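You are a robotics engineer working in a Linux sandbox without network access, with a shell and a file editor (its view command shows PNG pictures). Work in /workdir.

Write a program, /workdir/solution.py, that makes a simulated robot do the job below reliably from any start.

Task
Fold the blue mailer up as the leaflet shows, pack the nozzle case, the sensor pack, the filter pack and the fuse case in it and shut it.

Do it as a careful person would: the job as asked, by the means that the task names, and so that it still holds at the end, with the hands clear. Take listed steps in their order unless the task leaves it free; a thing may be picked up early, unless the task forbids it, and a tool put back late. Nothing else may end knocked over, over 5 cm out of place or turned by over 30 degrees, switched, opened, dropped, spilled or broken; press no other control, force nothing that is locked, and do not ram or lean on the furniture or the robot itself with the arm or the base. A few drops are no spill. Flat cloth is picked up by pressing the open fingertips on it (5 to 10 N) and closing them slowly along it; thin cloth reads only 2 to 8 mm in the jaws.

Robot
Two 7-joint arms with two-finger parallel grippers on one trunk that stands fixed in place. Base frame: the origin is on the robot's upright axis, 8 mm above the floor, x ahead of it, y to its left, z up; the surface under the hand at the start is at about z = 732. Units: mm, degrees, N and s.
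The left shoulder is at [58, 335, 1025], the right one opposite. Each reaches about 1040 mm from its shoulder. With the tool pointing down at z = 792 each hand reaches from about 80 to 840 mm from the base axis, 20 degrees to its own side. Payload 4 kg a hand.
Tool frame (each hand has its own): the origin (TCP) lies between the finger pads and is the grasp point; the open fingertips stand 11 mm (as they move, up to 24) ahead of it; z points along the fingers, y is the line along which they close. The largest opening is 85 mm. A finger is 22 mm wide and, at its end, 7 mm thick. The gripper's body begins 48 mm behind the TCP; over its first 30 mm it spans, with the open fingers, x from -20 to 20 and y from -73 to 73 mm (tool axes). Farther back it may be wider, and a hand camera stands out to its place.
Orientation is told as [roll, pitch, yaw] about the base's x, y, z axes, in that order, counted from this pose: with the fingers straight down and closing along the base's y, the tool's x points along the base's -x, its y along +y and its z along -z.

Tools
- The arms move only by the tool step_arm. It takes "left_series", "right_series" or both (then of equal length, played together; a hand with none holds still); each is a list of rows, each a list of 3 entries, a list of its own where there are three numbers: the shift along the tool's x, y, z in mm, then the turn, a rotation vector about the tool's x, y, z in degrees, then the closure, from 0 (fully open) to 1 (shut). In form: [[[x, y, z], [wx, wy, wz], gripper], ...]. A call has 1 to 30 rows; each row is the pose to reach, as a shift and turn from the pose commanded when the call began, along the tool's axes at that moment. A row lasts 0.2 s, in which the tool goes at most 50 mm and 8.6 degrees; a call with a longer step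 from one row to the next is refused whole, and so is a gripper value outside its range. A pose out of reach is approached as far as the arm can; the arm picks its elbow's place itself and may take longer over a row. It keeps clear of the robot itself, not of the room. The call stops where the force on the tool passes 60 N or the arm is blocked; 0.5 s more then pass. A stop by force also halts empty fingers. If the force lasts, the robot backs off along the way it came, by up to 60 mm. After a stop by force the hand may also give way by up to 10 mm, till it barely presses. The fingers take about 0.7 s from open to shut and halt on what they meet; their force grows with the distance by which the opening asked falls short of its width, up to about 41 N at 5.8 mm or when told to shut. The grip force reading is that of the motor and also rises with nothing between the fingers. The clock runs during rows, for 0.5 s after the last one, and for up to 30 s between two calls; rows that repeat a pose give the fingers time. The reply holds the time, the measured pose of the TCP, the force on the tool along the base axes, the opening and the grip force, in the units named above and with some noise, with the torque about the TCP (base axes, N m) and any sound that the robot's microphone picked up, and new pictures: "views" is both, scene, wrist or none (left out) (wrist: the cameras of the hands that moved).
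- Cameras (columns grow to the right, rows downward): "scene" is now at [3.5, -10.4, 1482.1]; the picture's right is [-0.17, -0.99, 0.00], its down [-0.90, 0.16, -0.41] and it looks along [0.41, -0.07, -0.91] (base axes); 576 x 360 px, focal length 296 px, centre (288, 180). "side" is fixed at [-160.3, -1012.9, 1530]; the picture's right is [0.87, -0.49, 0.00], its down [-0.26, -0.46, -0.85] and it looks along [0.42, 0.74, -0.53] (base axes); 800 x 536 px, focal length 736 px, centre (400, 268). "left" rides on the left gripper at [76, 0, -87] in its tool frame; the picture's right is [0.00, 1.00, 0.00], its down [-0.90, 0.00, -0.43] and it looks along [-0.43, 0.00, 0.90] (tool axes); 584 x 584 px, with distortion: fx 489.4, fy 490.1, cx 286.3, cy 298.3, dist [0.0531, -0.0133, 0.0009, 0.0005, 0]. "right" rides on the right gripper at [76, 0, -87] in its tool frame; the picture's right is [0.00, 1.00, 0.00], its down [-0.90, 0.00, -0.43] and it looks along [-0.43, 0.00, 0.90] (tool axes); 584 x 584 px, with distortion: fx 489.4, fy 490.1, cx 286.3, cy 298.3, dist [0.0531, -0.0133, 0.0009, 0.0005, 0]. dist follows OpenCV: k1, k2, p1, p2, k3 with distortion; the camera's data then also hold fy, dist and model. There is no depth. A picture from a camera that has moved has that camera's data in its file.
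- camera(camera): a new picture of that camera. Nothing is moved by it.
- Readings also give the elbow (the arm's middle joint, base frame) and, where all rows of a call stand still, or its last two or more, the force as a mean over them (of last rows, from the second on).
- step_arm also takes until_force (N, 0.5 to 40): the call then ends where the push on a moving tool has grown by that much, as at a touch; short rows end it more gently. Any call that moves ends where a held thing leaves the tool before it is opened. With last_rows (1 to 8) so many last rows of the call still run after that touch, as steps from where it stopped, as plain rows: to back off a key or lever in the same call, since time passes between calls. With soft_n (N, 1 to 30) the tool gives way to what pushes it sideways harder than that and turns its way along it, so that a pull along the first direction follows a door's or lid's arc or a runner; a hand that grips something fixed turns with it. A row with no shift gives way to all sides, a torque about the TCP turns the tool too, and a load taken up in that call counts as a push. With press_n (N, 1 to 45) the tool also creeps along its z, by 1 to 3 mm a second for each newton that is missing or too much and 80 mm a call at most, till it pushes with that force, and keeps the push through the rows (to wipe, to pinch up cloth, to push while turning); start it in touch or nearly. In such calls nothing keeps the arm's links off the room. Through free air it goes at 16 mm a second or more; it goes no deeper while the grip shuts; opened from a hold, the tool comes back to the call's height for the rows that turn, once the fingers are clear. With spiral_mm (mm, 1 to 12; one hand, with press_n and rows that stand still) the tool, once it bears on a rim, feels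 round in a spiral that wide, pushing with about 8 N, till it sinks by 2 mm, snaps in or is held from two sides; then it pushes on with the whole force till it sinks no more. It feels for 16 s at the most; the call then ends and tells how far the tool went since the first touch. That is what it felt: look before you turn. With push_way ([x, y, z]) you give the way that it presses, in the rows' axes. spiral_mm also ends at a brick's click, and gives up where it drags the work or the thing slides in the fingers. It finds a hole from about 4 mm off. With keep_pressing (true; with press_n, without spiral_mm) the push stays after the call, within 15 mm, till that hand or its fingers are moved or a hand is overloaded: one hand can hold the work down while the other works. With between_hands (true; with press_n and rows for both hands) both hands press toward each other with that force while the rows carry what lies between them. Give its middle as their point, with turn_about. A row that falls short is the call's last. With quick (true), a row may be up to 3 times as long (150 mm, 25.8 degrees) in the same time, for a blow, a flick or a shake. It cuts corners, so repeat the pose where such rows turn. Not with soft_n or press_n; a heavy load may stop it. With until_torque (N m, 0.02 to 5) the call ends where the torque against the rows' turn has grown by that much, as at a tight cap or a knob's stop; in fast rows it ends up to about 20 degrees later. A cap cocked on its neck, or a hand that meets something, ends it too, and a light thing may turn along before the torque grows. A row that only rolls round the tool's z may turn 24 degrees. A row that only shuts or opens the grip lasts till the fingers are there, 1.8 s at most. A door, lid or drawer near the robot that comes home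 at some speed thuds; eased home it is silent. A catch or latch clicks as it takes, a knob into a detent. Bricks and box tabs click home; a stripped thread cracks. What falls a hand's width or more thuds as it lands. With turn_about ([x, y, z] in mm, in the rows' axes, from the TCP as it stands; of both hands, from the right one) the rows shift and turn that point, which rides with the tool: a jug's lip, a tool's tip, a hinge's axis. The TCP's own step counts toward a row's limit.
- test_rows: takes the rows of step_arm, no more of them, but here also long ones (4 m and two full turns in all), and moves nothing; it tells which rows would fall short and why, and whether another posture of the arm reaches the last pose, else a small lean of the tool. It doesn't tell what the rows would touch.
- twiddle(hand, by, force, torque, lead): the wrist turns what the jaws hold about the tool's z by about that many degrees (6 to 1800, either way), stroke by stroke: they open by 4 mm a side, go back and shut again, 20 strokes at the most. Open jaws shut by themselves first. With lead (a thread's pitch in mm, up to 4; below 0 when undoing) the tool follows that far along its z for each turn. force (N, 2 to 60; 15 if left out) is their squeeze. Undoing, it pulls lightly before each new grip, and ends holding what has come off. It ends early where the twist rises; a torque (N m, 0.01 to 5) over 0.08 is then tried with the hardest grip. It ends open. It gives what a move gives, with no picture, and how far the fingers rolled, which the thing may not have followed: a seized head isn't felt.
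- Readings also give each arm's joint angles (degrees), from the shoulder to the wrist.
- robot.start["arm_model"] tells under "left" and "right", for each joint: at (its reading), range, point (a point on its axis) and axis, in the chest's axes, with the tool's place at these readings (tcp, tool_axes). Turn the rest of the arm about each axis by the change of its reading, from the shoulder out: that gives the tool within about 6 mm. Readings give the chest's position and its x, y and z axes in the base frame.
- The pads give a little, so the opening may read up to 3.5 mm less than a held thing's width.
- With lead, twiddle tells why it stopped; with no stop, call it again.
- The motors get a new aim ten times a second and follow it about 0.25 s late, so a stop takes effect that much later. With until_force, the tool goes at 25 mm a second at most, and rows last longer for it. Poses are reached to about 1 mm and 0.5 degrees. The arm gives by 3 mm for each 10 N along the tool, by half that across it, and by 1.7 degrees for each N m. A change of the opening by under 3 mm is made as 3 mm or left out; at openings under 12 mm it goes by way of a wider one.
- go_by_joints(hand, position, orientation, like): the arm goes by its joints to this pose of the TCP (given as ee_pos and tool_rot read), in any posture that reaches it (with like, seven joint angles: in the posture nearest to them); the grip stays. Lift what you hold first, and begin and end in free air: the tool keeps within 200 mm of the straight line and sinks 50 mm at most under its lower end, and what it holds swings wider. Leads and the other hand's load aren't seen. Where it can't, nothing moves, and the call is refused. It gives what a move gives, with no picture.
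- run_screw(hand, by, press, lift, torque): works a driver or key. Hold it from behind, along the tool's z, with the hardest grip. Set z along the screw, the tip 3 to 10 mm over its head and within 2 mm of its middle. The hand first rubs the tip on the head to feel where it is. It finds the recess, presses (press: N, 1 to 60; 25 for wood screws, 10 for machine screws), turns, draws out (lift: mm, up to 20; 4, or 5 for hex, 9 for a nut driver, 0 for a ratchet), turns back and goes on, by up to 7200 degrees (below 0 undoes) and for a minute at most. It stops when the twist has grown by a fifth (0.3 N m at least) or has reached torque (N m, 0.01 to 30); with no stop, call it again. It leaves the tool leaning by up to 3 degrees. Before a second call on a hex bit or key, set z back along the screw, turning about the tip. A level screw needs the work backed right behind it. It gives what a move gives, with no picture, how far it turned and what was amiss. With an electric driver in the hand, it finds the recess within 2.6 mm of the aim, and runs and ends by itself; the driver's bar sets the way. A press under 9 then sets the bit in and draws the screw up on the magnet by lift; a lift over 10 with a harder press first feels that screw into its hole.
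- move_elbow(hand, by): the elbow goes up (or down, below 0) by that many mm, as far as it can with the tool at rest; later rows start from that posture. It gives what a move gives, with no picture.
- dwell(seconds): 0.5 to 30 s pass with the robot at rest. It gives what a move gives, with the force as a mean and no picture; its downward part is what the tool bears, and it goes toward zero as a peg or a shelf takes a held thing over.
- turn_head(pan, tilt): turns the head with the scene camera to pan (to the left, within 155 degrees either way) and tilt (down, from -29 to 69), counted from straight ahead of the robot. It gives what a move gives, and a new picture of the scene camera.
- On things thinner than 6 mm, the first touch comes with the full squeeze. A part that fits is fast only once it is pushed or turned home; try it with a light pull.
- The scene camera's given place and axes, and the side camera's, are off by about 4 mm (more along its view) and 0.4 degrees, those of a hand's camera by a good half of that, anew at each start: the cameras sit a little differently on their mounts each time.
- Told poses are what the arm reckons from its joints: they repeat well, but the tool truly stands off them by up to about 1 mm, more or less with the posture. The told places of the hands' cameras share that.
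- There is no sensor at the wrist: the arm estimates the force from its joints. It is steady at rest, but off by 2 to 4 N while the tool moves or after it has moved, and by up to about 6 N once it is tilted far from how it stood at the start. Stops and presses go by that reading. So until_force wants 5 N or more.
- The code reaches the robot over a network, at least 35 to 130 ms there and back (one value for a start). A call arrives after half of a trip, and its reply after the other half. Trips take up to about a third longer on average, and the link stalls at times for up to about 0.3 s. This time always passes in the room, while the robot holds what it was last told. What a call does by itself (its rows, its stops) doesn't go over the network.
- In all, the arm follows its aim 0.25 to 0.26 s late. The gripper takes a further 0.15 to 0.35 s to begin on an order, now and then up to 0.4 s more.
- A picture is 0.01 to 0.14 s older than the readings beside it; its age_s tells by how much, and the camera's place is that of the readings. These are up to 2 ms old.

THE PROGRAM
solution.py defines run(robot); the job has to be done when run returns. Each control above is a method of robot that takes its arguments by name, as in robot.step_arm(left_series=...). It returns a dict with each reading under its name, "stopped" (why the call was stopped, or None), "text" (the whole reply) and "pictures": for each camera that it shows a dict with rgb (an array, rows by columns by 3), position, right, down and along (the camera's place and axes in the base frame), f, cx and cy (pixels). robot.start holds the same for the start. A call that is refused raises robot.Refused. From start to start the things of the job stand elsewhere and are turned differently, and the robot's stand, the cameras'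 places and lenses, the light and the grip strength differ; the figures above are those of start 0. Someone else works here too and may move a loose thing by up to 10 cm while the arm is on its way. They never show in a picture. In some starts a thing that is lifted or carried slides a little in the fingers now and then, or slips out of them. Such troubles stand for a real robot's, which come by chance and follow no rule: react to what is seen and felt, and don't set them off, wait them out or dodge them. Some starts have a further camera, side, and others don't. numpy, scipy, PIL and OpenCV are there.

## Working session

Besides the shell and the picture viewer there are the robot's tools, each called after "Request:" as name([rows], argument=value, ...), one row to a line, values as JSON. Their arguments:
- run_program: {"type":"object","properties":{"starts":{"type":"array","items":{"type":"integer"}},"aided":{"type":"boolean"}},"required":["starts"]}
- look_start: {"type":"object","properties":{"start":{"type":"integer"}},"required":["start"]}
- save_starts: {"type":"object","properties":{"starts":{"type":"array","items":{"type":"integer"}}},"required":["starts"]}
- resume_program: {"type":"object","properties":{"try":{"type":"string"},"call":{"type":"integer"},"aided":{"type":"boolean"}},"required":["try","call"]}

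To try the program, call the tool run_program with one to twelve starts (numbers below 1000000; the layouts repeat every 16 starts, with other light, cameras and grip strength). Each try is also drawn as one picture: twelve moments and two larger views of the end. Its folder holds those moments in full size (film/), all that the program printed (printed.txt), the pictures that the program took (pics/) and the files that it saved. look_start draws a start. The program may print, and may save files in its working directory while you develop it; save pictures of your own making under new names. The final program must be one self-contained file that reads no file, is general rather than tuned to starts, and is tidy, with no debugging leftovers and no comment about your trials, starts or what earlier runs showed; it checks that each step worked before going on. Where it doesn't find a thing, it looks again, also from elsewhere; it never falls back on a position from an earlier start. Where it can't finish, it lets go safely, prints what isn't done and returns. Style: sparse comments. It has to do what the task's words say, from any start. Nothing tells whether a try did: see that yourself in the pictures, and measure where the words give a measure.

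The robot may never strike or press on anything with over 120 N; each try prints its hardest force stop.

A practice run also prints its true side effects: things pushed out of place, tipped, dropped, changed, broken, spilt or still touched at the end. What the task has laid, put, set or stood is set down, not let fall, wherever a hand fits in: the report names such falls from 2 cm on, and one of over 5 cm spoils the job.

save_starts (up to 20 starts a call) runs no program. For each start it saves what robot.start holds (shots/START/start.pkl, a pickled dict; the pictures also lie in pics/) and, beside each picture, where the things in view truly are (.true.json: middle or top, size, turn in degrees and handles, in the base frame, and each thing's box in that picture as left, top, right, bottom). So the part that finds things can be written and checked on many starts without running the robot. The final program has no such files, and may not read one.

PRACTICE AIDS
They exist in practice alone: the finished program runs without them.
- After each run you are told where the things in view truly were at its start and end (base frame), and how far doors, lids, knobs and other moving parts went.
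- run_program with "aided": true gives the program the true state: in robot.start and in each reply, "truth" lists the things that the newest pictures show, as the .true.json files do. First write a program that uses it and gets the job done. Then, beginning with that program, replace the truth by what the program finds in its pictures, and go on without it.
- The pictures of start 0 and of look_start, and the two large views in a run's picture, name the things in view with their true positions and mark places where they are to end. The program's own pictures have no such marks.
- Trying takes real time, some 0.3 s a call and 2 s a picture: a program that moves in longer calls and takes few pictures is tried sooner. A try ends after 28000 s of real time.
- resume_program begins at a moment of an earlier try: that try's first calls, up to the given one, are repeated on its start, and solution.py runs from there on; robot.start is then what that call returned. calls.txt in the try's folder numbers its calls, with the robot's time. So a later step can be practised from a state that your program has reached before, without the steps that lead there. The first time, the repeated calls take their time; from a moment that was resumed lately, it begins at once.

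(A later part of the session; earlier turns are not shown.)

View /workdir/v/scenes0.png

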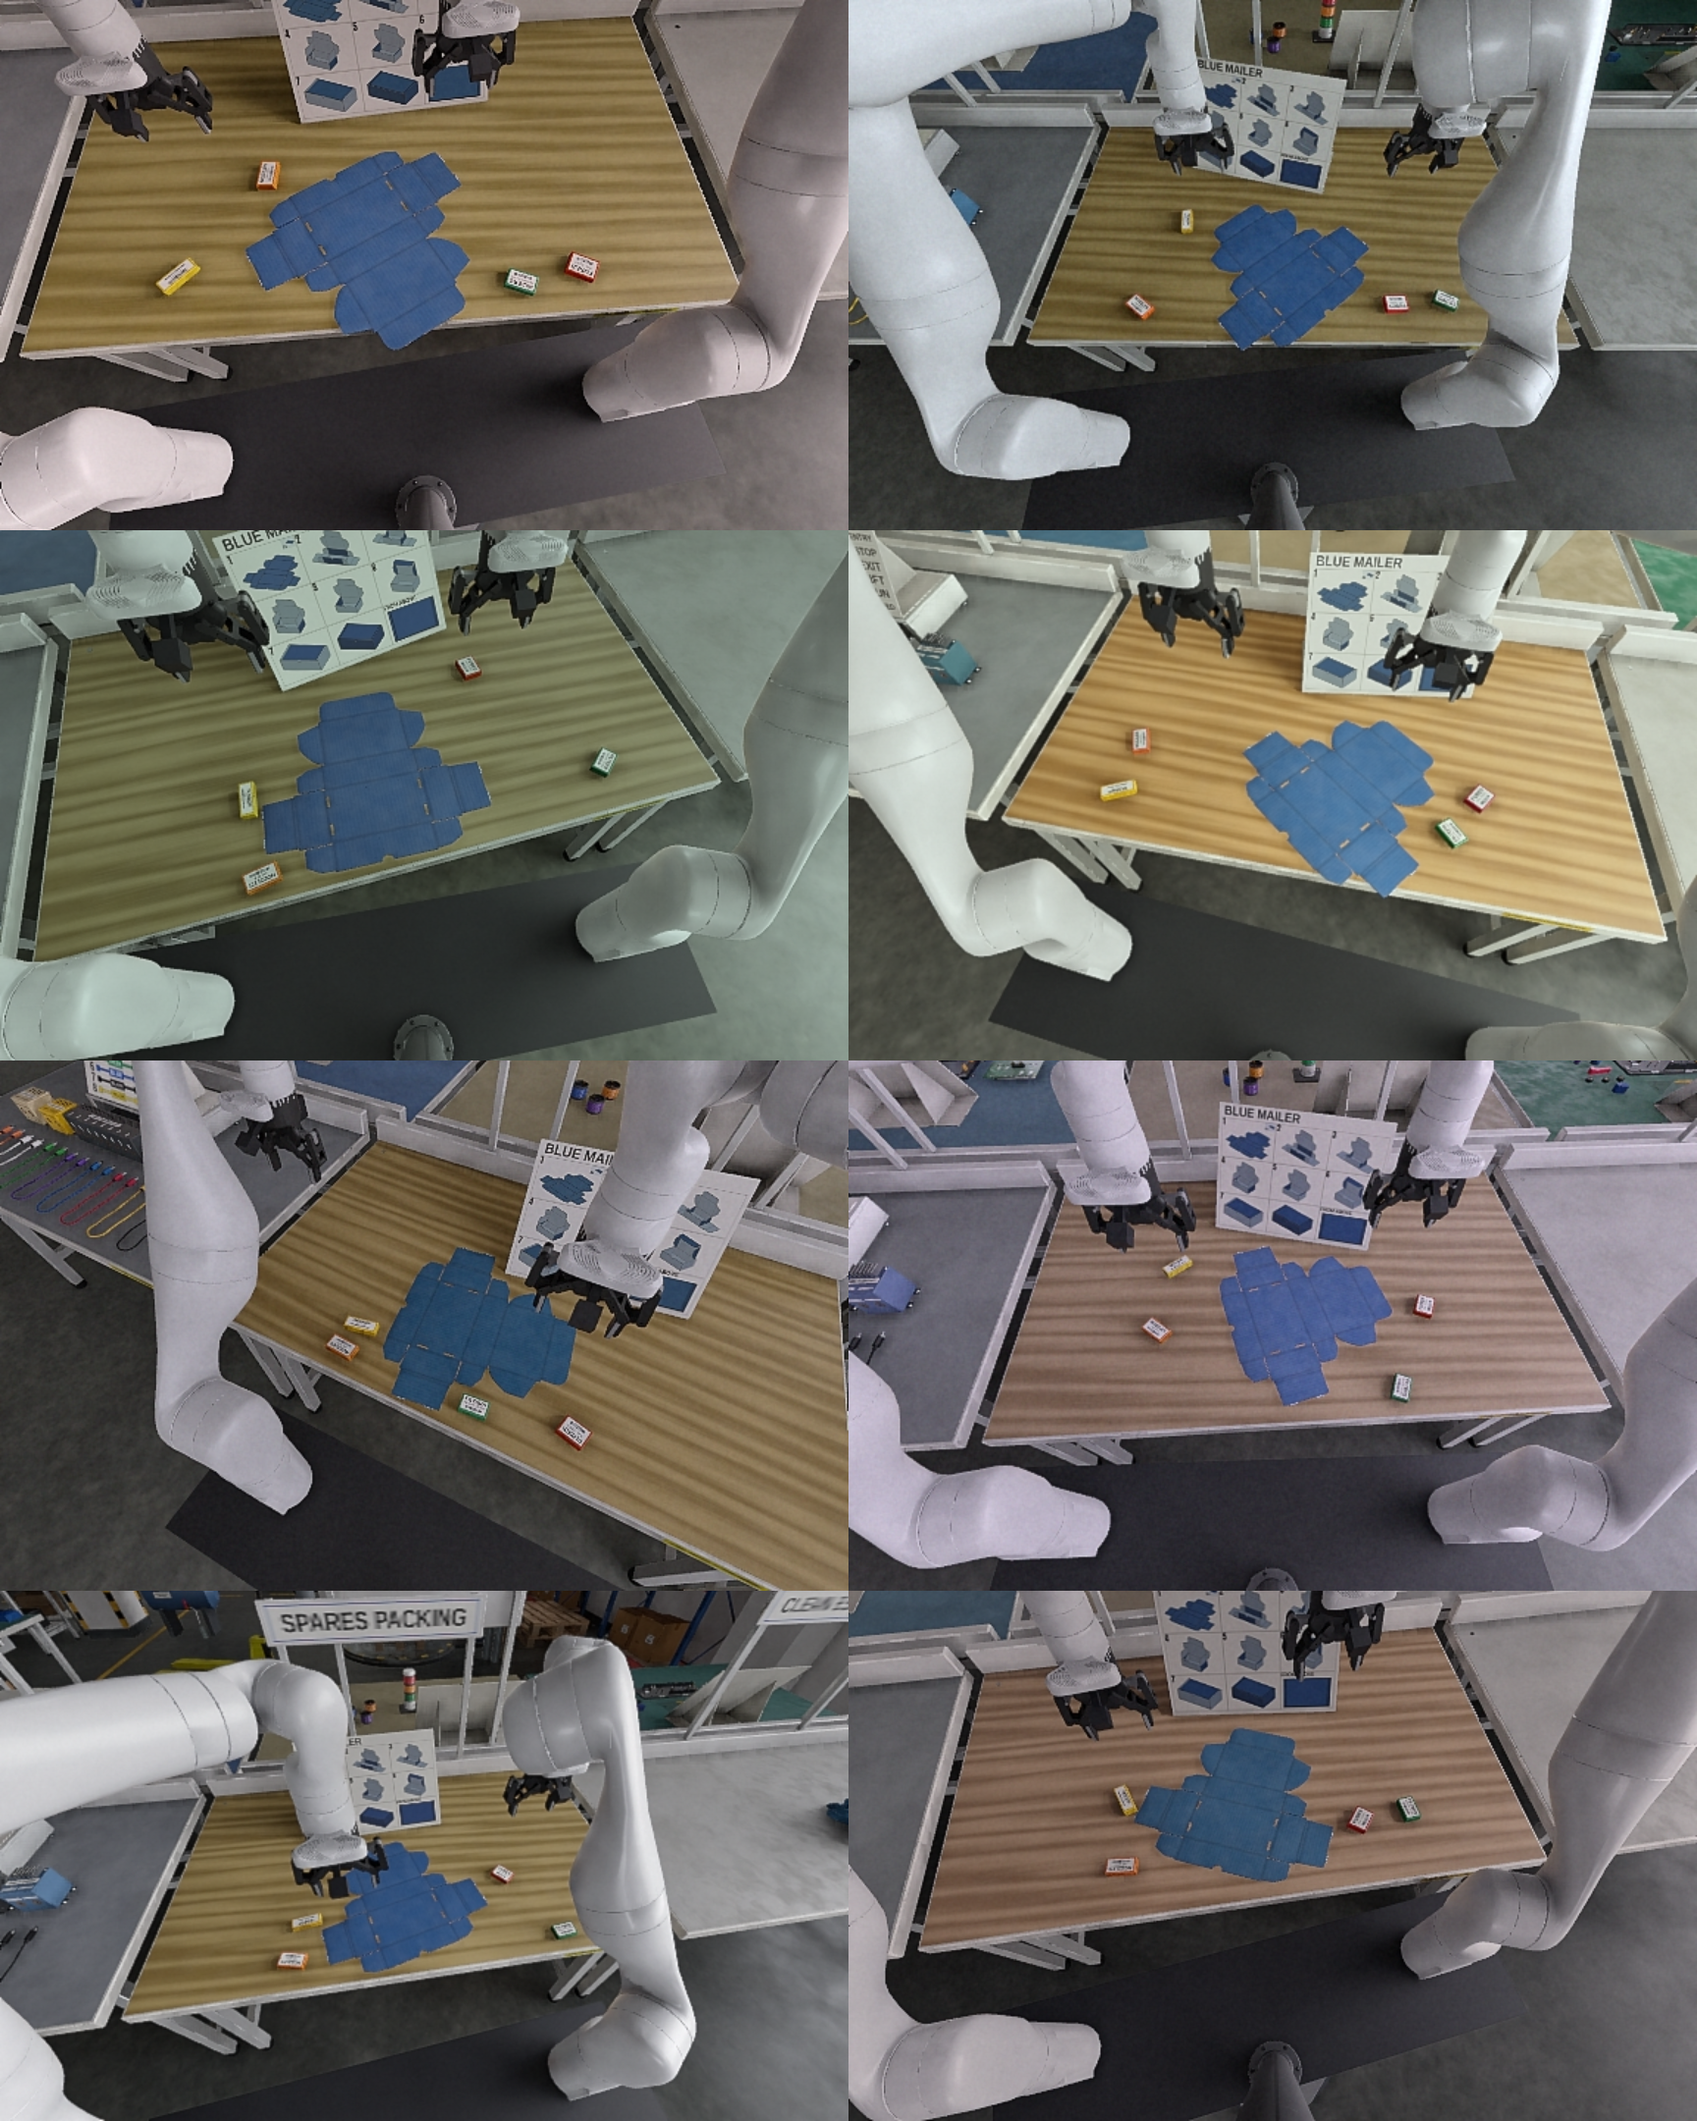

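View /workdir/v/scenes1.png

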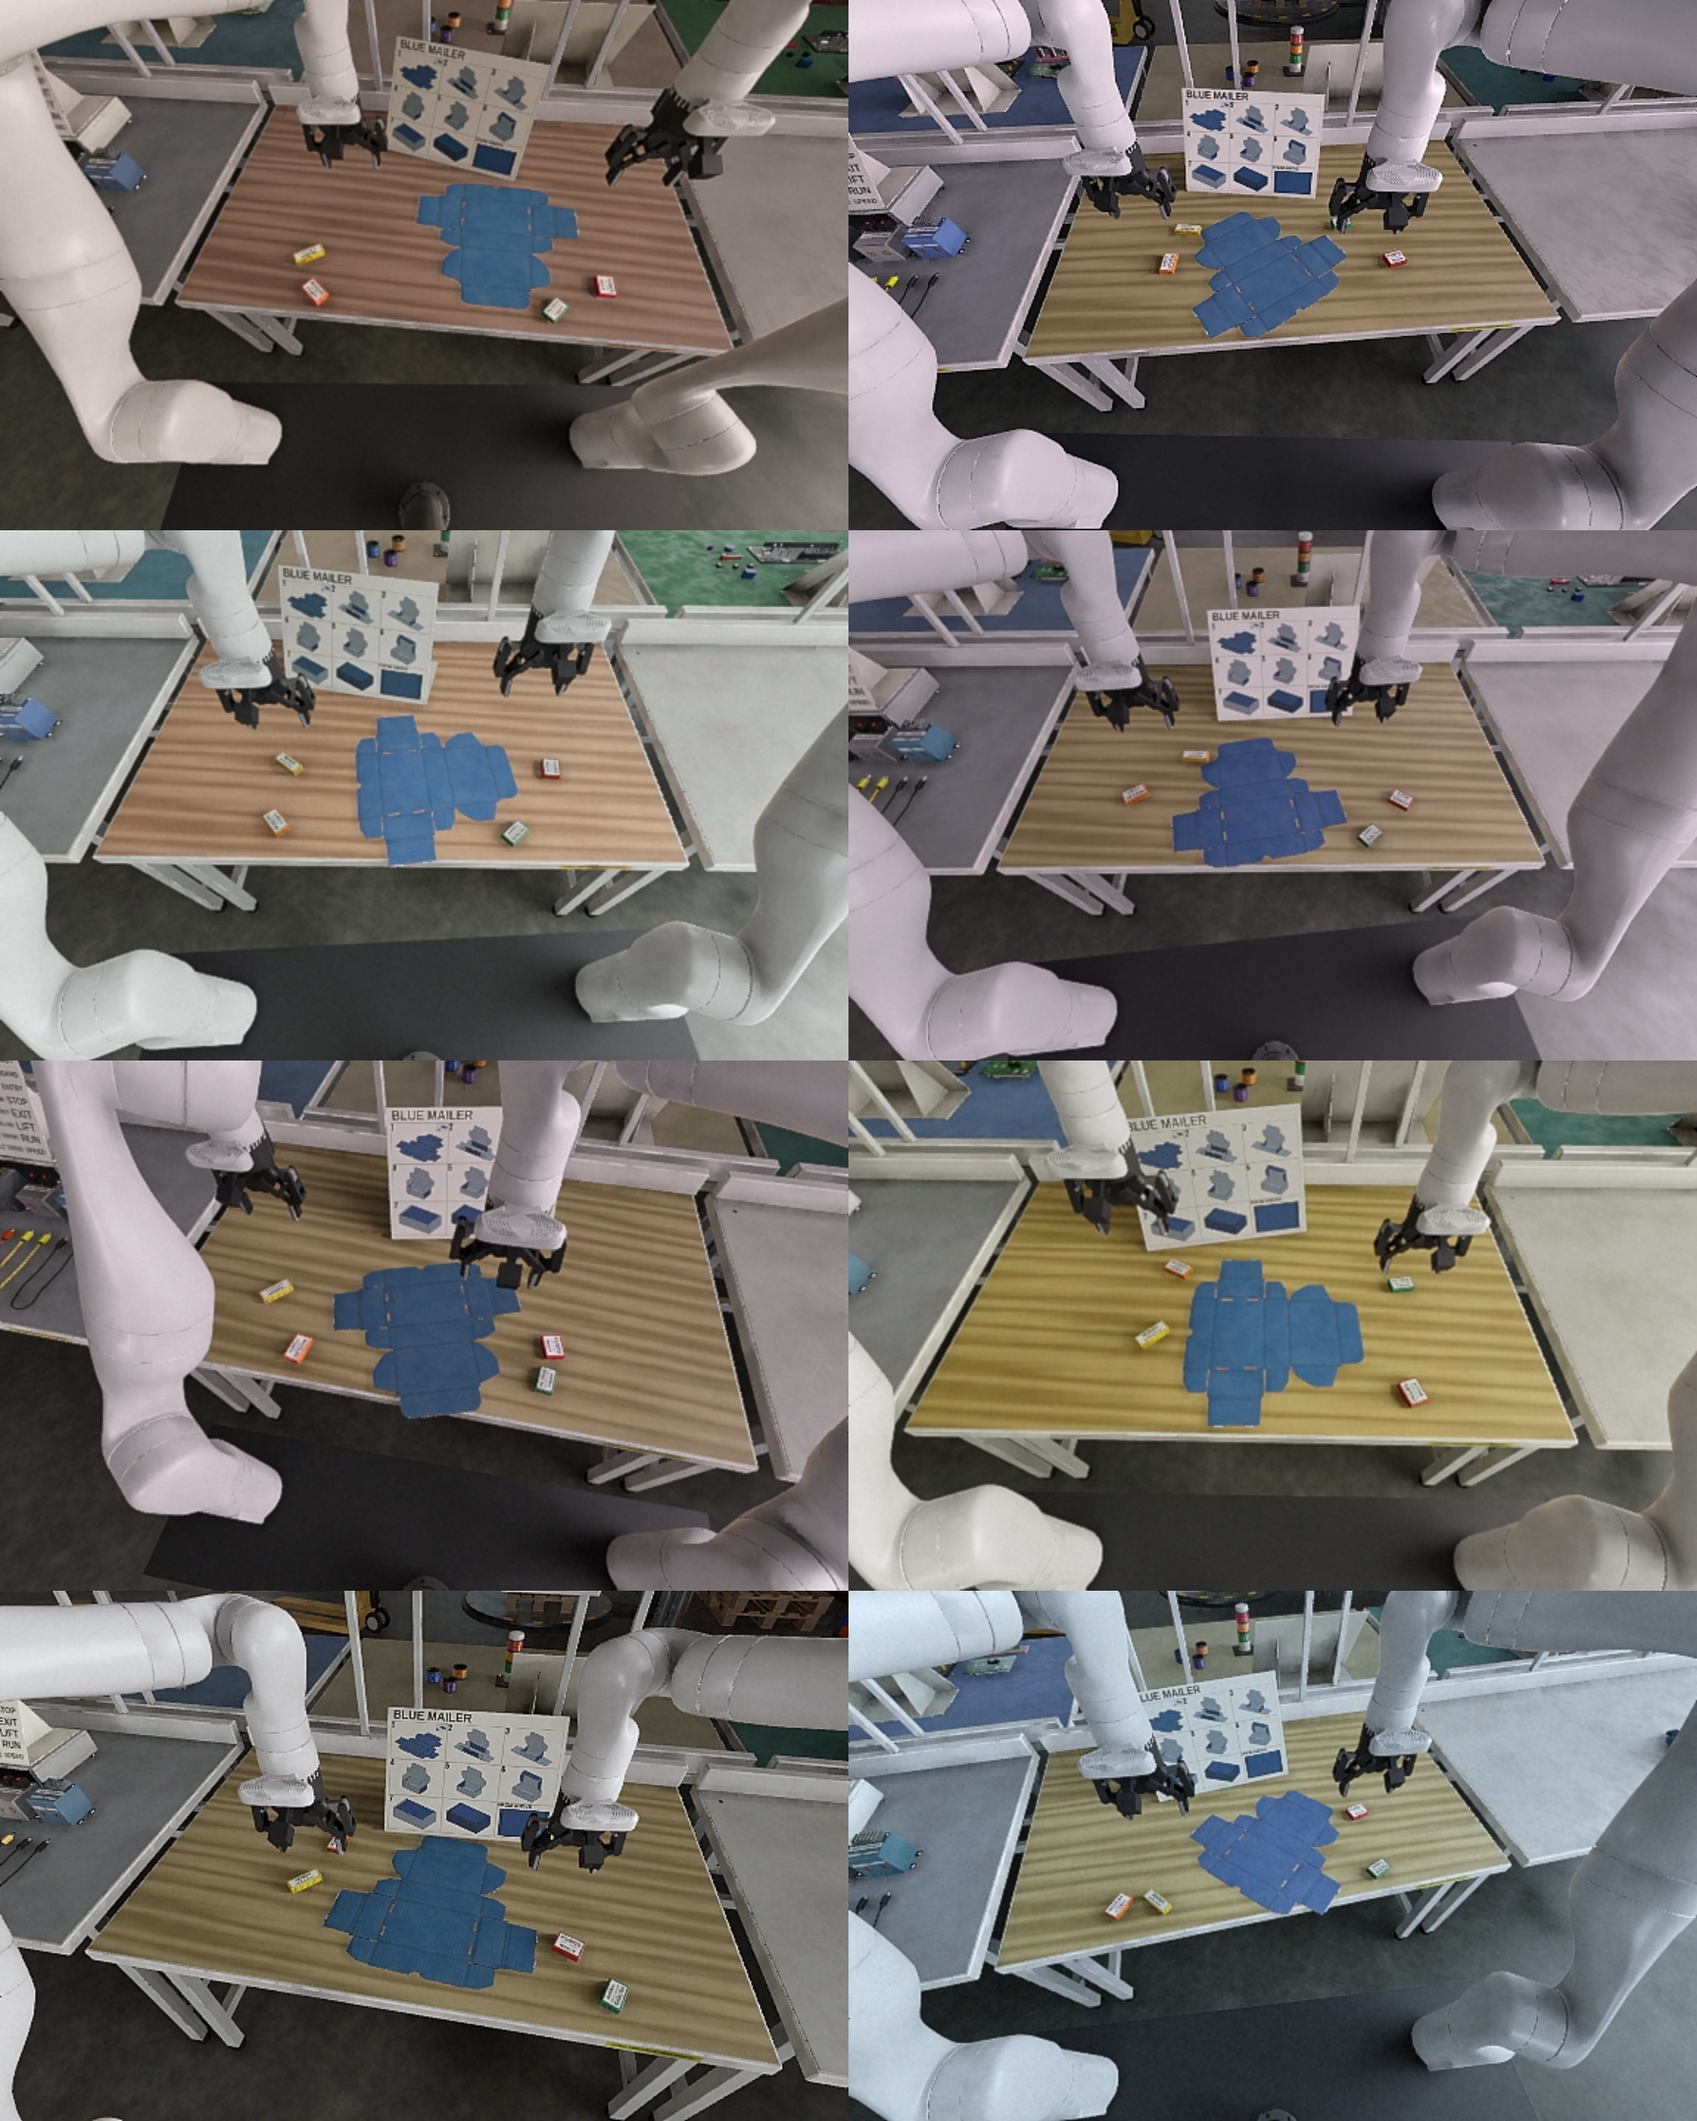

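```bash
cd /workdir; cat > tr.py <<'E'
import json,glob,sys
for i in range(16):
    T={}
    for f in glob.glob(f'shots/{i}/pics/*.true.json'):
        for t in json.load(open(f))['things']: T[t['name']]=t
    print('---',i, [f.split('_')[-1] for f in glob.glob(f'shots/{i}/pics/*.png')])
    for n,t in T.items():
        if 'size' in t: print('  ',n,t.get('centre',t.get('top')),t['size'],t['yaw'],t.get('tilt'))
    print('   parts:', sorted(n.replace('blue mailer ','') for n,t in T.items() if 'size' not in t))
E
python3 tr.py
```

```text
--- 0 ['scene.png', 'left.png', 'right.png', 'side.png']
   blue mailer [467.0, 47.0, 733.0] [196.0, 113.0, 3.0] 112.0 0
   nozzle case [592.0, 216.0, 740.0] [62.0, 36.0, 16.0] -11.0 0
   blue mailer inside [463.0, 45.0, 735.0] [152.0, 86.0] 112.0 None
   sensor pack [393.0, 386.0, 740.0] [72.0, 28.0, 17.0] 128.0 0
   filter pack [273.0, -236.0, 740.0] [56.0, 36.0, 16.0] 61.0 0
   fuse case [281.0, -355.0, 740.0] [54.0, 42.0, 16.0] 57.0 0
   parts: ['left back ear', 'left front ear', 'left inner wall', 'left lid wing', 'left outer wall', 'left wall top', 'right front ear', 'right inner wall', 'right outer wall', 'right wall top']
--- 1 ['scene.png', 'left.png', 'right.png', 'side.png']
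   blue mailer [376.0, -106.0, 743.0] [196.0, 113.0, 3.0] -56.0 0
   nozzle case [346.0, 289.0, 749.0] [62.0, 36.0, 16.0] -134.0 0
   blue mailer inside [380.0, -104.0, 744.0] [152.0, 86.0] -56.0 None
   sensor pack [596.0, 182.0, 750.0] [72.0, 28.0, 17.0] -180.0 0
   filter pack [285.0, -460.0, 749.0] [56.0, 36.0, 16.0] 57.0 0
   fuse case [288.0, -335.0, 749.0] [54.0, 42.0, 16.0] 86.0 0
   parts: ['back wall', 'left back ear', 'left lid wing', 'lid', 'right back ear', 'right front ear', 'right inner wall', 'right outer wall', 'right wall top', 'tuck flap']
--- 2 ['scene.png', 'left.png', 'right.png', 'side.png']
   blue mailer [360.0, 19.0, 739.0] [196.0, 113.0, 3.0] -87.0 0
   nozzle case [252.0, 238.0, 746.0] [62.0, 36.0, 16.0] 107.0 0
   blue mailer inside [364.0, 19.0, 741.0] [152.0, 86.0] -87.0 None
   sensor pack [412.0, 265.0, 746.0] [72.0, 28.0, 17.0] -176.0 0
   filter pack [374.0, -448.0, 746.0] [56.0, 36.0, 16.0] 138.0 0
   fuse case [668.0, -231.0, 746.0] [54.0, 42.0, 16.0] -166.0 0
   parts: ['left back ear', 'left inner wall', 'left lid wing', 'left outer wall', 'left wall top', 'right back ear', 'right inner wall', 'right lid wing', 'right outer wall', 'right wall top']
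--- 3 ['scene.png', 'left.png', 'right.png', 'side.png']
   blue mailer [442.0, 14.0, 738.0] [196.0, 113.0, 3.0] -126.0 0
   nozzle case [497.0, 453.0, 744.0] [62.0, 36.0, 16.0] 24.0 0
   blue mailer inside [445.0, 11.0, 739.0] [152.0, 86.0] -126.0 None
   sensor pack [363.0, 446.0, 745.0] [72.0, 28.0, 17.0] 120.0 0
   filter pack [439.0, -247.0, 744.0] [56.0, 36.0, 16.0] 44.0 0
   fuse case [536.0, -302.0, 744.0] [54.0, 42.0, 16.0] -31.0 0
   parts: ['back wall', 'left back ear', 'left lid wing', 'lid', 'right back ear', 'right inner wall', 'right lid wing', 'right outer wall', 'right wall top', 'tuck flap']
--- 4 ['scene.png', 'left.png', 'right.png', 'side.png']
   blue mailer [511.0, 222.0, 735.0] [196.0, 113.0, 3.0] -174.0 0
   nozzle case [335.0, 392.0, 742.0] [62.0, 36.0, 16.0] 86.0 0
   blue mailer inside [512.0, 218.0, 737.0] [152.0, 86.0] -174.0 None
   sensor pack [400.0, 384.0, 742.0] [72.0, 28.0, 17.0] -79.0 0
   filter pack [336.0, 89.0, 742.0] [56.0, 36.0, 16.0] -86.0 0
   fuse case [372.0, -98.0, 742.0] [54.0, 42.0, 16.0] 74.0 0
   parts: ['back wall', 'front wall', 'left front ear', 'lid', 'right back ear', 'right inner wall', 'right lid wing', 'right outer wall', 'right wall top', 'tuck flap']
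--- 5 ['scene.png', 'left.png', 'right.png', 'side.png']
   blue mailer [493.0, -25.0, 734.0] [196.0, 113.0, 3.0] -164.0 0
   nozzle case [458.0, 253.0, 741.0] [62.0, 36.0, 16.0] -128.0 0
   blue mailer inside [494.0, -29.0, 736.0] [152.0, 86.0] -164.0 None
   sensor pack [649.0, 223.0, 741.0] [72.0, 28.0, 17.0] -52.0 0
   filter pack [301.0, -286.0, 741.0] [56.0, 36.0, 16.0] 159.0 0
   fuse case [507.0, -384.0, 741.0] [54.0, 42.0, 16.0] -22.0 0
   parts: ['back wall', 'front wall', 'left back ear', 'left lid wing', 'lid', 'right back ear', 'right front ear', 'right lid wing', 'right outer wall', 'tuck flap']
--- 6 ['scene.png', 'left.png', 'right.png', 'side.png']
   blue mailer [467.0, -77.0, 749.0] [196.0, 113.0, 3.0] -80.0 0
   nozzle case [408.0, 214.0, 755.0] [62.0, 36.0, 16.0] 73.0 0
   blue mailer inside [471.0, -76.0, 750.0] [152.0, 86.0] -80.0 None
   sensor pack [508.0, 181.0, 756.0] [72.0, 28.0, 17.0] 95.0 0
   filter pack [337.0, -460.0, 755.0] [56.0, 36.0, 16.0] -88.0 0
   fuse case [543.0, -375.0, 755.0] [54.0, 42.0, 16.0] -143.0 0
   parts: ['front wall', 'left back ear', 'left front ear', 'left inner wall', 'left outer wall', 'left wall top', 'right back ear', 'right inner wall', 'right outer wall', 'right wall top']
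--- 7 ['scene.png', 'left.png', 'right.png', 'side.png']
   blue mailer [430.0, -36.0, 740.0] [196.0, 113.0, 3.0] -120.0 0
   nozzle case [390.0, 212.0, 746.0] [62.0, 36.0, 16.0] 78.0 0
   blue mailer inside [434.0, -38.0, 741.0] [152.0, 86.0] -120.0 None
   sensor pack [555.0, 188.0, 747.0] [72.0, 28.0, 17.0] -166.0 0
   filter pack [361.0, -426.0, 746.0] [56.0, 36.0, 16.0] 179.0 0
   fuse case [363.0, -313.0, 746.0] [54.0, 42.0, 16.0] -44.0 0
   parts: ['back wall', 'front wall', 'left back ear', 'left front ear', 'left inner wall', 'left lid wing', 'left outer wall', 'left wall top', 'right back ear', 'right lid wing']
--- 8 ['scene.png', 'left.png', 'right.png', 'side.png']
   blue mailer [613.0, -193.0, 745.0] [196.0, 113.0, 3.0] 84.0 0
   nozzle case [374.0, 267.0, 751.0] [62.0, 36.0, 16.0] -135.0 0
   blue mailer inside [609.0, -193.0, 746.0] [152.0, 86.0] 84.0 None
   sensor pack [479.0, 301.0, 752.0] [72.0, 28.0, 17.0] 118.0 0
   filter pack [330.0, -300.0, 751.0] [56.0, 36.0, 16.0] -45.0 0
   fuse case [393.0, -434.0, 751.0] [54.0, 42.0, 16.0] 176.0 0
   parts: ['left back ear', 'left inner wall', 'left lid wing', 'left wall top', 'lid', 'right back ear', 'right inner wall', 'right lid wing', 'right outer wall', 'right wall top']
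--- 9 ['scene.png', 'left.png', 'right.png', 'side.png']
   blue mailer [543.0, 7.0, 732.0] [196.0, 113.0, 3.0] -54.0 0
   nozzle case [592.0, 297.0, 739.0] [62.0, 36.0, 16.0] 178.0 0
   blue mailer inside [546.0, 10.0, 734.0] [152.0, 86.0] -54.0 None
   sensor pack [718.0, 265.0, 739.0] [72.0, 28.0, 17.0] 85.0 0
   filter pack [754.0, -191.0, 739.0] [56.0, 36.0, 16.0] 102.0 0
   fuse case [621.0, -326.0, 739.0] [54.0, 42.0, 16.0] -72.0 0
   parts: ['front wall', 'left back ear', 'left front ear', 'left inner wall', 'left lid wing', 'left outer wall', 'left wall top', 'right front ear', 'right outer wall', 'right wall top']
--- 10 ['scene.png', 'left.png', 'right.png', 'side.png']
   blue mailer [538.0, 18.0, 741.0] [196.0, 113.0, 3.0] -175.0 0
   nozzle case [432.0, 307.0, 748.0] [62.0, 36.0, 16.0] 39.0 0
   blue mailer inside [538.0, 14.0, 743.0] [152.0, 86.0] -175.0 None
   sensor pack [598.0, 303.0, 748.0] [72.0, 28.0, 17.0] -131.0 0
   filter pack [379.0, -230.0, 748.0] [56.0, 36.0, 16.0] 130.0 0
   fuse case [552.0, -352.0, 748.0] [54.0, 42.0, 16.0] 171.0 0
   parts: ['back wall', 'front wall', 'left front ear', 'left lid wing', 'lid', 'right back ear', 'right front ear', 'right lid wing', 'right outer wall', 'tuck flap']
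--- 11 ['scene.png', 'left.png', 'right.png', 'side.png']
   blue mailer [450.0, -12.0, 733.0] [196.0, 113.0, 3.0] -85.0 0
   nozzle case [554.0, 310.0, 740.0] [62.0, 36.0, 16.0] 117.0 0
   blue mailer inside [454.0, -12.0, 735.0] [152.0, 86.0] -85.0 None
   sensor pack [669.0, 152.0, 740.0] [72.0, 28.0, 17.0] 82.0 0
   filter pack [373.0, -278.0, 740.0] [56.0, 36.0, 16.0] 125.0 0
   fuse case [466.0, -384.0, 740.0] [54.0, 42.0, 16.0] 49.0 0
   parts: ['left back ear', 'left inner wall', 'left lid wing', 'left outer wall', 'left wall top', 'right back ear', 'right front ear', 'right inner wall', 'right outer wall', 'right wall top']
--- 12 ['scene.png', 'left.png', 'right.png', 'side.png']
   blue mailer [523.0, 98.0, 734.0] [196.0, 113.0, 3.0] 107.0 0
   nozzle case [352.0, 352.0, 741.0] [62.0, 36.0, 16.0] 169.0 0
   blue mailer inside [520.0, 96.0, 736.0] [152.0, 86.0] 107.0 None
   sensor pack [491.0, 456.0, 741.0] [72.0, 28.0, 17.0] 135.0 0
   filter pack [368.0, -182.0, 741.0] [56.0, 36.0, 16.0] -10.0 0
   fuse case [450.0, -196.0, 741.0] [54.0, 42.0, 16.0] -168.0 0
   parts: ['back wall', 'left back ear', 'left lid wing', 'lid', 'right back ear', 'right front ear', 'right inner wall', 'right outer wall', 'right wall top', 'tuck flap']
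--- 13 ['scene.png', 'left.png', 'right.png', 'side.png']
   blue mailer [507.0, 91.0, 738.0] [196.0, 113.0, 3.0] -179.0 0
   nozzle case [687.0, 251.0, 745.0] [62.0, 36.0, 16.0] -117.0 0
   blue mailer inside [507.0, 87.0, 740.0] [152.0, 86.0] -179.0 None
   sensor pack [491.0, 280.0, 745.0] [72.0, 28.0, 17.0] -47.0 0
   filter pack [645.0, -293.0, 745.0] [56.0, 36.0, 16.0] -80.0 0
   fuse case [362.0, -270.0, 745.0] [54.0, 42.0, 16.0] 20.0 0
   parts: ['back wall', 'front wall', 'left back ear', 'left front ear', 'left lid wing', 'lid', 'right back ear', 'right front ear', 'right lid wing', 'tuck flap']
--- 14 ['scene.png', 'left.png', 'right.png', 'side.png']
   blue mailer [544.0, 34.0, 748.0] [196.0, 113.0, 3.0] -101.0 0
   nozzle case [778.0, 274.0, 754.0] [62.0, 36.0, 16.0] -15.0 0
   blue mailer inside [548.0, 34.0, 749.0] [152.0, 86.0] -101.0 None
   sensor pack [649.0, 326.0, 755.0] [72.0, 28.0, 17.0] -52.0 0
   filter pack [415.0, -312.0, 754.0] [56.0, 36.0, 16.0] 150.0 0
   fuse case [515.0, -245.0, 754.0] [54.0, 42.0, 16.0] -119.0 0
   parts: ['left front ear', 'left inner wall', 'left outer wall', 'left wall top', 'right back ear', 'right front ear', 'right inner wall', 'right lid wing', 'right outer wall', 'right wall top']
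--- 15 ['scene.png', 'left.png', 'right.png', 'side.png']
   blue mailer [530.0, -27.0, 744.0] [196.0, 113.0, 3.0] -130.0 0
   nozzle case [427.0, 334.0, 750.0] [62.0, 36.0, 16.0] -32.0 0
   blue mailer inside [533.0, -30.0, 745.0] [152.0, 86.0] -130.0 None
   sensor pack [428.0, 240.0, 751.0] [72.0, 28.0, 17.0] -134.0 0
   filter pack [462.0, -331.0, 750.0] [56.0, 36.0, 16.0] 120.0 0
   fuse case [665.0, -325.0, 750.0] [54.0, 42.0, 16.0] -69.0 0
   parts: ['back wall', 'front wall', 'left front ear', 'lid', 'right back ear', 'right front ear', 'right inner wall', 'right lid wing', 'right outer wall', 'right wall top']
```

```bash
cd /workdir; cat > solution.py <<'E'
import numpy as np, cv2, json
from scipy.spatial.transform import Rotation as Rot
R0=np.diag([-1.,1.,-1.])
def rot_of(rpy): return Rot.from_euler('xyz',rpy,degrees=True).as_matrix()@R0
def rpy_of(R): return Rot.from_matrix(R@R0).as_euler('xyz',degrees=True)
class Bot:
    def __init__(s,robot):
        s.r=robot; s.last=robot.start
        s.p={h:np.array(robot.start[h+'_ee_pos'],float) for h in('left','right')}
        s.R={h:rot_of(robot.start[h+'_tool_rot']) for h in('left','right')}
        s.g={'left':0.,'right':0.}
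    def move(s,h,p,R,g=None,step=45,**kw):
        g=s.g[h] if g is None else g
        p=np.array(p,float)
        d=s.R[h].T@(p-s.p[h]); w=Rot.from_matrix(s.R[h].T@R).as_rotvec(degrees=True)
        n=int(max(1,np.ceil(np.linalg.norm(d)/step),np.ceil(np.linalg.norm(w)/8)))
        rows=[[list(d*k/n),list(w*k/n),g] for k in range(1,n+1)]
        o=s.r.step_arm(**{h+'_series':rows},**kw)
        s.p[h]=p;s.R[h]=R;s.g[h]=g;s.last=o
        return o
def look_pose(cam_pos,target,yaw_right):
    a=np.array(target,float)-cam_pos;a/=np.linalg.norm(a)
    r=np.array(yaw_right,float);r-=a*(a@r);r/=np.linalg.norm(r)
    d=np.cross(a,r)
    C=np.array([r,d,a]).T
    Ct=np.array([[0,1,0],[-0.9026,0,-0.4305],[-0.4305,0,0.9026]]).T
    R=C@Ct.T
    R=Rot.from_matrix(R).as_matrix()
    return np.array(cam_pos)-R@np.array([76,0,-87.]),R
def run(robot):
    b=Bot(robot)
    print([t['name'] for t in robot.start.get('truth',[])] if isinstance(robot.start.get('truth'),list) else robot.start.get('truth'))
    o=b.move('left',[450,420,1000],rot_of([0,0,0]))
    print(o['text']); print(o.keys())
    p,R=look_pose(np.array([520,-90,1050.]),[790,-100,850],[0,1,0])
    print(p,rpy_of(R))
    o=b.move('right',p,R,views='wrist'); print(o['text'])
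    p,R=look_pose(np.array([600,-95,1010.]),[800,-105,880],[0,1,0])
    o=b.move('right',p,R,views='wrist'); print(o['text'])
    o=b.move('right',[480,0,1080],rot_of([0,15,0]),views='wrist'); print(o['text'])
    for (x,y) in [(520,-100),(400,200),(560,100),(300,-50),(350,60)]:
        p,R=look_pose(np.array([x-30,y,950.]),[x,y,733],[0,1,0])
        o=b.move('right',p,R,views='wrist')
        print(o['right_ee_pos'],p)
    print(o.get('truth'))
E
```

```text
(no output)
```

Request:
run_program(starts=[0], aided=true)

```text
start 0: the program ran to its end; ended at 17 s after 9 calls; force stops 0; side effects: none; picture: runs/002_start0/film.png
truly, at the start (base frame, mm): blue mailer middle [467.0, 47.0, 733.0], turned 112.0 degrees; nozzle case middle [592.0, 216.0, 740.0], turned -11.0 degrees; blue mailer inside top [463.0, 45.0, 735.0], turned 112.0 degrees; sensor pack middle [393.0, 386.0, 740.0], turned 128.0 degrees; filter pack middle [273.0, -236.0, 740.0], turned 61.0 degrees; fuse case middle [281.0, -355.0, 740.0], turned 57.0 degrees; blue mailer left inner wall middle [540.0, -129.0, 733.0], turned to 0.0 degrees (shut 90.0, open 0.0); blue mailer right front ear middle [499.0, 190.0, 733.0], turned to -0.0 degrees (shut 90.0, open 0.0); blue mailer left wall top middle [528.0, -100.0, 733.0], turned to 0.0 degrees (shut 90.0, open 0.0); blue mailer left outer wall middle [515.0, -70.0, 733.0], turned to -0.0 degrees (shut 90.0, open 0.0); blue mailer left back ear middle [435.0, -96.0, 733.0], turned to 0.0 degrees (shut 90.0, open 0.0); blue mailer right inner wall middle [394.0, 223.0, 733.0], turned to 0.0 degrees (shut 90.0, open 0.0); blue mailer right wall top middle [406.0, 194.0, 733.0], turned to 0.0 degrees (shut 90.0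, open 0.0); blue mailer right outer wall middle [418.0, 164.0, 733.0], turned to -0.0 degrees (shut 90.0, open 0.0); blue mailer left front ear middle [590.0, -32.0, 733.0], turned to -0.0 degrees (shut 90.0, open 0.0); blue mailer left lid wing middle [352.0, -117.0, 733.0], turned to 0.0 degrees (shut 90.0, open 0.0)
truly, at the end (base frame, mm): blue mailer middle [467.0, 47.0, 733.0], turned 112.0 degrees; nozzle case middle [592.0, 216.0, 740.0], turned -11.0 degrees; blue mailer inside top [463.0, 45.0, 735.0], turned 112.0 degrees; sensor pack middle [393.0, 386.0, 740.0], turned 128.0 degrees; filter pack middle [273.0, -236.0, 740.0], turned 61.0 degrees; fuse case middle [281.0, -355.0, 740.0], turned 57.0 degrees; blue mailer right back ear middle [344.0, 126.0, 733.0], turned to 0.0 degrees (shut 90.0, open 0.0); blue mailer right lid wing middle [269.0, 82.0, 733.0], turned to 0.0 degrees (shut 90.0, open 0.0); blue mailer back wall middle [388.0, 15.0, 733.0], turned to -0.0 degrees (shut 90.0, open 0.0); blue mailer lid middle [311.0, -17.0, 733.0], turned to -0.0 degrees (shut 90.0, open 0.0); blue mailer right outer wall middle [418.0, 164.0, 733.0], turned to -0.0 degrees (shut 90.0, open 0.0); blue mailer right wall top middle [406.0, 194.0, 733.0], turned to 0.0 degrees (shut 90.0, open 0.0); blue mailer right inner wall middle [394.0, 223.0, 733.0], turned to 0.0 degrees (shut 90.0, open 0.0); blue mailer tuck flap middle [238.0, -48.0, 733.0], turned to -0.0 degrees (shut 90.0, open 0.0); blue mailer right front ear middle [499.0, 190.0, 733.0], turned to -0.0 degrees (shut 90.0, open 0.0); blue mailer left lid wing middle [352.0, -117.0, 733.0], turned to 0.0 degrees (shut 90.0, open 0.0)
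truly, parts that move: blue mailer left inner wall turns from 90 (shut) to 0 (open) degrees: 0 at the start, 0 to 0 on the way, 0 at the end; blue mailer right front ear turns from 90 (shut) to 0 (open) degrees: -0 at the start, -0 to -0 on the way, -0 at the end; blue mailer left wall top turns from 90 (shut) to 0 (open) degrees: 0 at the start, 0 to 0 on the way, 0 at the end; blue mailer left outer wall turns from 90 (shut) to 0 (open) degrees: -0 at the start, -0 to -0 on the way, -0 at the end; blue mailer left back ear turns from 90 (shut) to 0 (open) degrees: 0 at the start, 0 to 0 on the way, 0 at the end; blue mailer right inner wall turns from 90 (shut) to 0 (open) degrees: 0 at the start, 0 to 0 on the way, 0 at the end; blue mailer right wall top turns from 90 (shut) to 0 (open) degrees: 0 at the start, 0 to 0 on the way, 0 at the end; blue mailer right outer wall turns from 90 (shut) to 0 (open) degrees: -0 at the start, -0 to -0 on the way, -0 at the end
e': 'sensor pack', 'centre': [393.0, 386.0, 740.0], 'size': [72.0, 28.0, 17.0], 'yaw': 128.0, 'tilt': 0, 'foot_top_z': [732.0, 749.0]}, {'name': 'filter pack', 'centre': [273.0, -236.0, 740.0], 'size': [56.0, 36.0, 16.0], 'yaw': 61.0, 'tilt': 0, 'foot_top_z': [732.0, 748.0]}, {'name': 'fuse case', 'centre': [281.0, -355.0, 740.0], 'size': [54.0, 42.0, 16.0], 'yaw': 57.0, 'tilt': 0, 'foot_top_z': [732.0, 748.0]}, {'name': 'blue mailer right back ear', 'centre': [344.0, 126.0, 733.0], 'handles': [[340.0, 145.0, 733.0]], 'moves': 'turns', 'axis': [0.92, 0.38, 0.0], 'pivot': [351.0, 102.0, 733.0], 'now': 0.0, 'shut_open': [90.0, 0.0]}, {'name': 'blue mailer right lid wing', 'centre': [269.0, 82.0, 733.0], 'handles': [[251.0, 95.0, 733.0]], 'moves': 'turns', 'axis': [0.92, 0.38, 0.0], 'pivot': [280.0, 64.0, 733.0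], 'now': 0.0, 'shut_open': [90.0, 0.0]}, {'name': 'blue mailer back wall', 'centre': [388.0, 15.0, 733.0], 'moves': 'turns', 'axis': [-0.38, 0.92, 0.0], 'pivot': [415.0, 25.0, 733.0], 'now': -0.0, 'shut_open': [90.0, 0.0]}, {'name': 'blue mailer lid', 'centre': [311.0, -17.0, 733.0], 'moves': 'turns', 'axis': [-0.38, 0.92, 0.0], 'pivot': [362.0, 4.0, 733.0], 'now': -0.0, 'shut_open': [90.0, 0.0]}, {'name': 'blue mailer right outer wall', 'centre': [418.0, 164.0, 733.0], 'moves': 'turns', 'axis': [0.92, 0.38, 0.0], 'pivot': [429.0, 138.0, 733.0], 'now': -0.0, 'shut_open': [90.0, 0.0]}, {'name': 'blue mailer right wall top', 'centre': [406.0, 194.0, 733.0], 'moves': 'turns', 'axis': [0.92, 0.38, 0.0], 'pivot': [408.0, 191.0, 733.0], 'now': 0.0, 'shut_open': [90.0, 0.0]}, {'name': 'blue mailer right inner wall', 'centre': [394.0, 223.0, 733.0], 'handles': [[387.0, 241.0, 733.0]], 'moves': 'turns', 'axis': [0.92, 0.38, 0.0], 'pivot': [405.0, 197.0, 733.0], 'now': 0.0, 'shut_open': [90.0, 0.0]}, {'name': 'blue mailer tuck flap', 'centre': [238.0, -48.0, 733.0], 'handles': [[222.0, -54.0, 733.0]], 'moves': 'turns', 'axis': [-0.38, 0.92, 0.0], 'pivot': [261.0, -38.0, 733.0], 'now': -0.0, 'shut_open': [90.0, 0.0]}, {'name': 'blue mailer right front ear', 'centre': [499.0, 190.0, 733.0], 'handles': [[487.0, 206.0, 733.0]], 'moves': 'turns', 'axis': [0.92, 0.38, 0.0], 'pivot': [510.0, 167.0, 733.0], 'now': -0.0, 'shut_open': [90.0, 0.0]}, {'name': 'blue mailer left lid wing', 'centre': [352.0, -117.0, 733.0], 'handles': [[348.0, -140.0, 733.0]], 'moves': 'turns', 'axis': [-0.92, -0.38, 0.0], 'pivot': [346.0, -97.0, 733.0], 'now': 0.0, 'shut_open': [90.0, 0.0]}]
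```

```bash
cd /workdir; ls -R runs/002_start0 | head -60; head -c 3000 runs/002_start0/printed.txt; cat runs/002_start0/calls.txt | cut -c1-200
```

```text
runs/002_start0:
calls.txt
film
film.png
pics
printed.txt
solution.py

runs/002_start0/film:
00_0s.png
01_0s.png
02_6s.png
03_6s.png
04_6s.png
05_11s.png
06_11s.png
07_17s.png
08_17s.png
09_17s.png
10_17s.png
11_17s.png

runs/002_start0/pics:
000_left.json
000_left.png
000_right.json
000_right.png
000_scene.json
000_scene.png
000_side.json
000_side.png
002_right.json
002_right.png
003_right.json
003_right.png
004_right.json
004_right.png
006_right.json
006_right.png
007_right.json
007_right.png
008_right.json
008_right.png
010_right.json
010_right.png
011_right.json
011_right.png
['blue mailer', 'nozzle case', 'blue mailer inside', 'sensor pack', 'filter pack', 'fuse case', 'blue mailer left inner wall', 'blue mailer right front ear', 'blue mailer left wall top', 'blue mailer left outer wall', 'blue mailer left back ear', 'blue mailer right inner wall', 'blue mailer right wall top', 'blue mailer right outer wall', 'blue mailer left front ear', 'blue mailer left lid wing']
clock: 1.4
left_ee_pos: [449.2, 419.9, 1000.2]
left_tool_rot: [-0.1, -0.3, -0.1]
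left_wrist_force: [0.0, -0.1, -1.3]
left_ft_torque: [-0.03, -0.03, -0.06]
left_grip_width: 85.2
left_grasp_force: 0.1
left_joint angles: [-49.2, 21.9, -49.5, 96.6, 17.5, 69.4, 175.6]
left_elbow: [154.1, 450.1, 1416.8]
right_ee_pos: [520.9, -156.2, 984.9]
right_tool_rot: [0.0, 0.1, -0.2]
right_wrist_force: [1.4, 1.7, 0.6]
right_ft_torque: [-0.33, 0.18, -0.14]
right_grip_width: 85.2
right_grasp_force: 0.0
right_joint angles: [-3.2, 33.5, -40.4, 80.3, 21.8, 74.2, 141.3]
right_elbow: [288.0, -349.2, 1378.1]
left joints allow a turn about the tool's z of: [50.0, -360.0]
chest position: [-0.1, 0.1, 1024.8]
chest axes: [[1.0, 0.0001, 0.0], [-0.0001, 1.0, 0.0001], [0.0, -0.0001, 1.0]]
head pan, tilt: [-9.9, 65.6]
dict_keys(['stopped', 'text', 'clock', 'left_ee_pos', 'left_tool_rot', 'left_wrist_force', 'left_ft_torque', 'left_grip_width', 'left_grasp_force', 'left_joint angles', 'left_elbow', 'right_ee_pos', 'right_tool_rot', 'right_wrist_force', 'right_ft_torque', 'right_grip_width', 'right_grasp_force', 'right_joint angles', 'right_elbow', "left joints allow a turn about the tool's z of", 'chest position', 'chest axes', 'head pan, tilt', 'truth', 'pictures'])
[ 627.88842357  -93.30928722 1008.84010839] [ -1.14888823 -27.97943897  -0.83090302]
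clock: 2.8
left_ee_pos: [449.4, 419.8, 1000.1]
left_tool_rot: [0.0, -0.2, 0.0]
left_wrist_force: [0.1, 0.4, -1.0]
left_ft_torque: [-0.1, 0.09, -0.07]
left_grip_width: 85.2
left_grasp_force: 0.0
left_joint angles: [-48.8, 21.9, -49.3, 96.5, 17.6, 69.5, 175.4]
left_elbow: [154.9, 449.9, 1417.0]
right_ee_pos: [628.1, -92.7, 1008.8]
right_tool_rot: [-1.1, -27.6, -1.0]
right_wrist_force: [1.4, 1.3, -0.3]
right_ft_torque: [-0.36, 0.42, -0.32]
right_grip_width: 85.2
right_grasp_force: 0.1
right_joint angles: [10.7, 31.7, -31.5, 82.2, 41.8, 54.0, 123.0]
right_elbow: [275.0, -296.0, 1385.1]
right joints allow a turn about the tool's z of: [360.0, -60.0]
chest position: [-0.1, 0.2, 1024.8]
chest axes: [[1.0, 0.0001, 0.0], [-0.0001, 1.0, 0.0], [0.0, 0.0, 1.0]]
head pan, tilt: [-9.9, 65.6]
clock: 3.8
left_ee_pos: [449.4, 419.7, 1000.1]
left_tool_rot: [0.0, -0.2, 0.0]
left_wrist_force: [0.2, -0.3, -1.1]
left_ft_torque: [-0.07, 0.04, -0.06]
left_grip_width: 85.2
left_grasp_force: 0.0
left_joint angles: [-48.8, 21.9, -49.3, 96.5, 17.6, 69.5, 175.4]
left_elbow: [154.9, 449.9, 1417.0]
right_ee_pos: [710.8, -99.0, 976.0]
right_tool_rot: [-1.6, -31.4, -1.4]
right_wrist_force: [1.4, 1.4, 0.0]
right_ft_torque: [-0.37, 0.3, -0.32]
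right_grip_width: 85.2
right_gras1 1.4 s step_arm
2 2.8 s step_arm
3 3.8 s step_arm
4 5.8 s step_arm
5 7.6 s step_arm
6 9.7 s step_arm
7 11.4 s step_arm
8 15.1 s step_arm
9 17.0 s step_arm
```

View /workdir/runs/002_start0/pics/002_right.png

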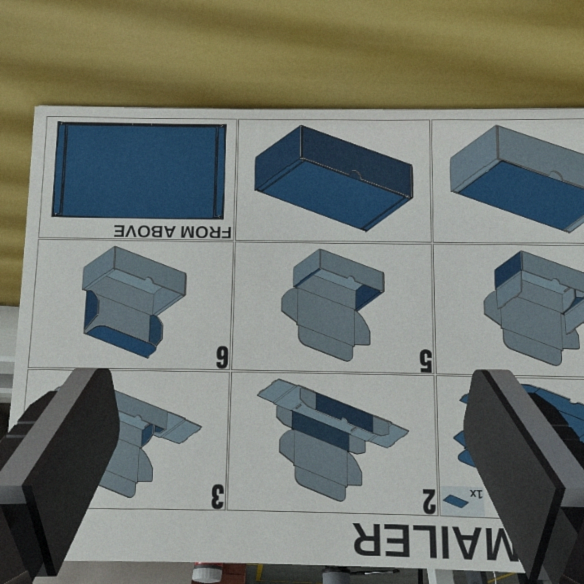

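```bash
cd /workdir; python3 -c "
import cv2, numpy as np
ims=[cv2.imread(f'runs/002_start0/pics/{i:03d}_right.png') for i in [4,6,7,8,10,11]]
cv2.imwrite('v/a.png',np.vstack([np.hstack(ims[:3]),np.hstack(ims[3:])]))
"
```

```text
(no output)
```

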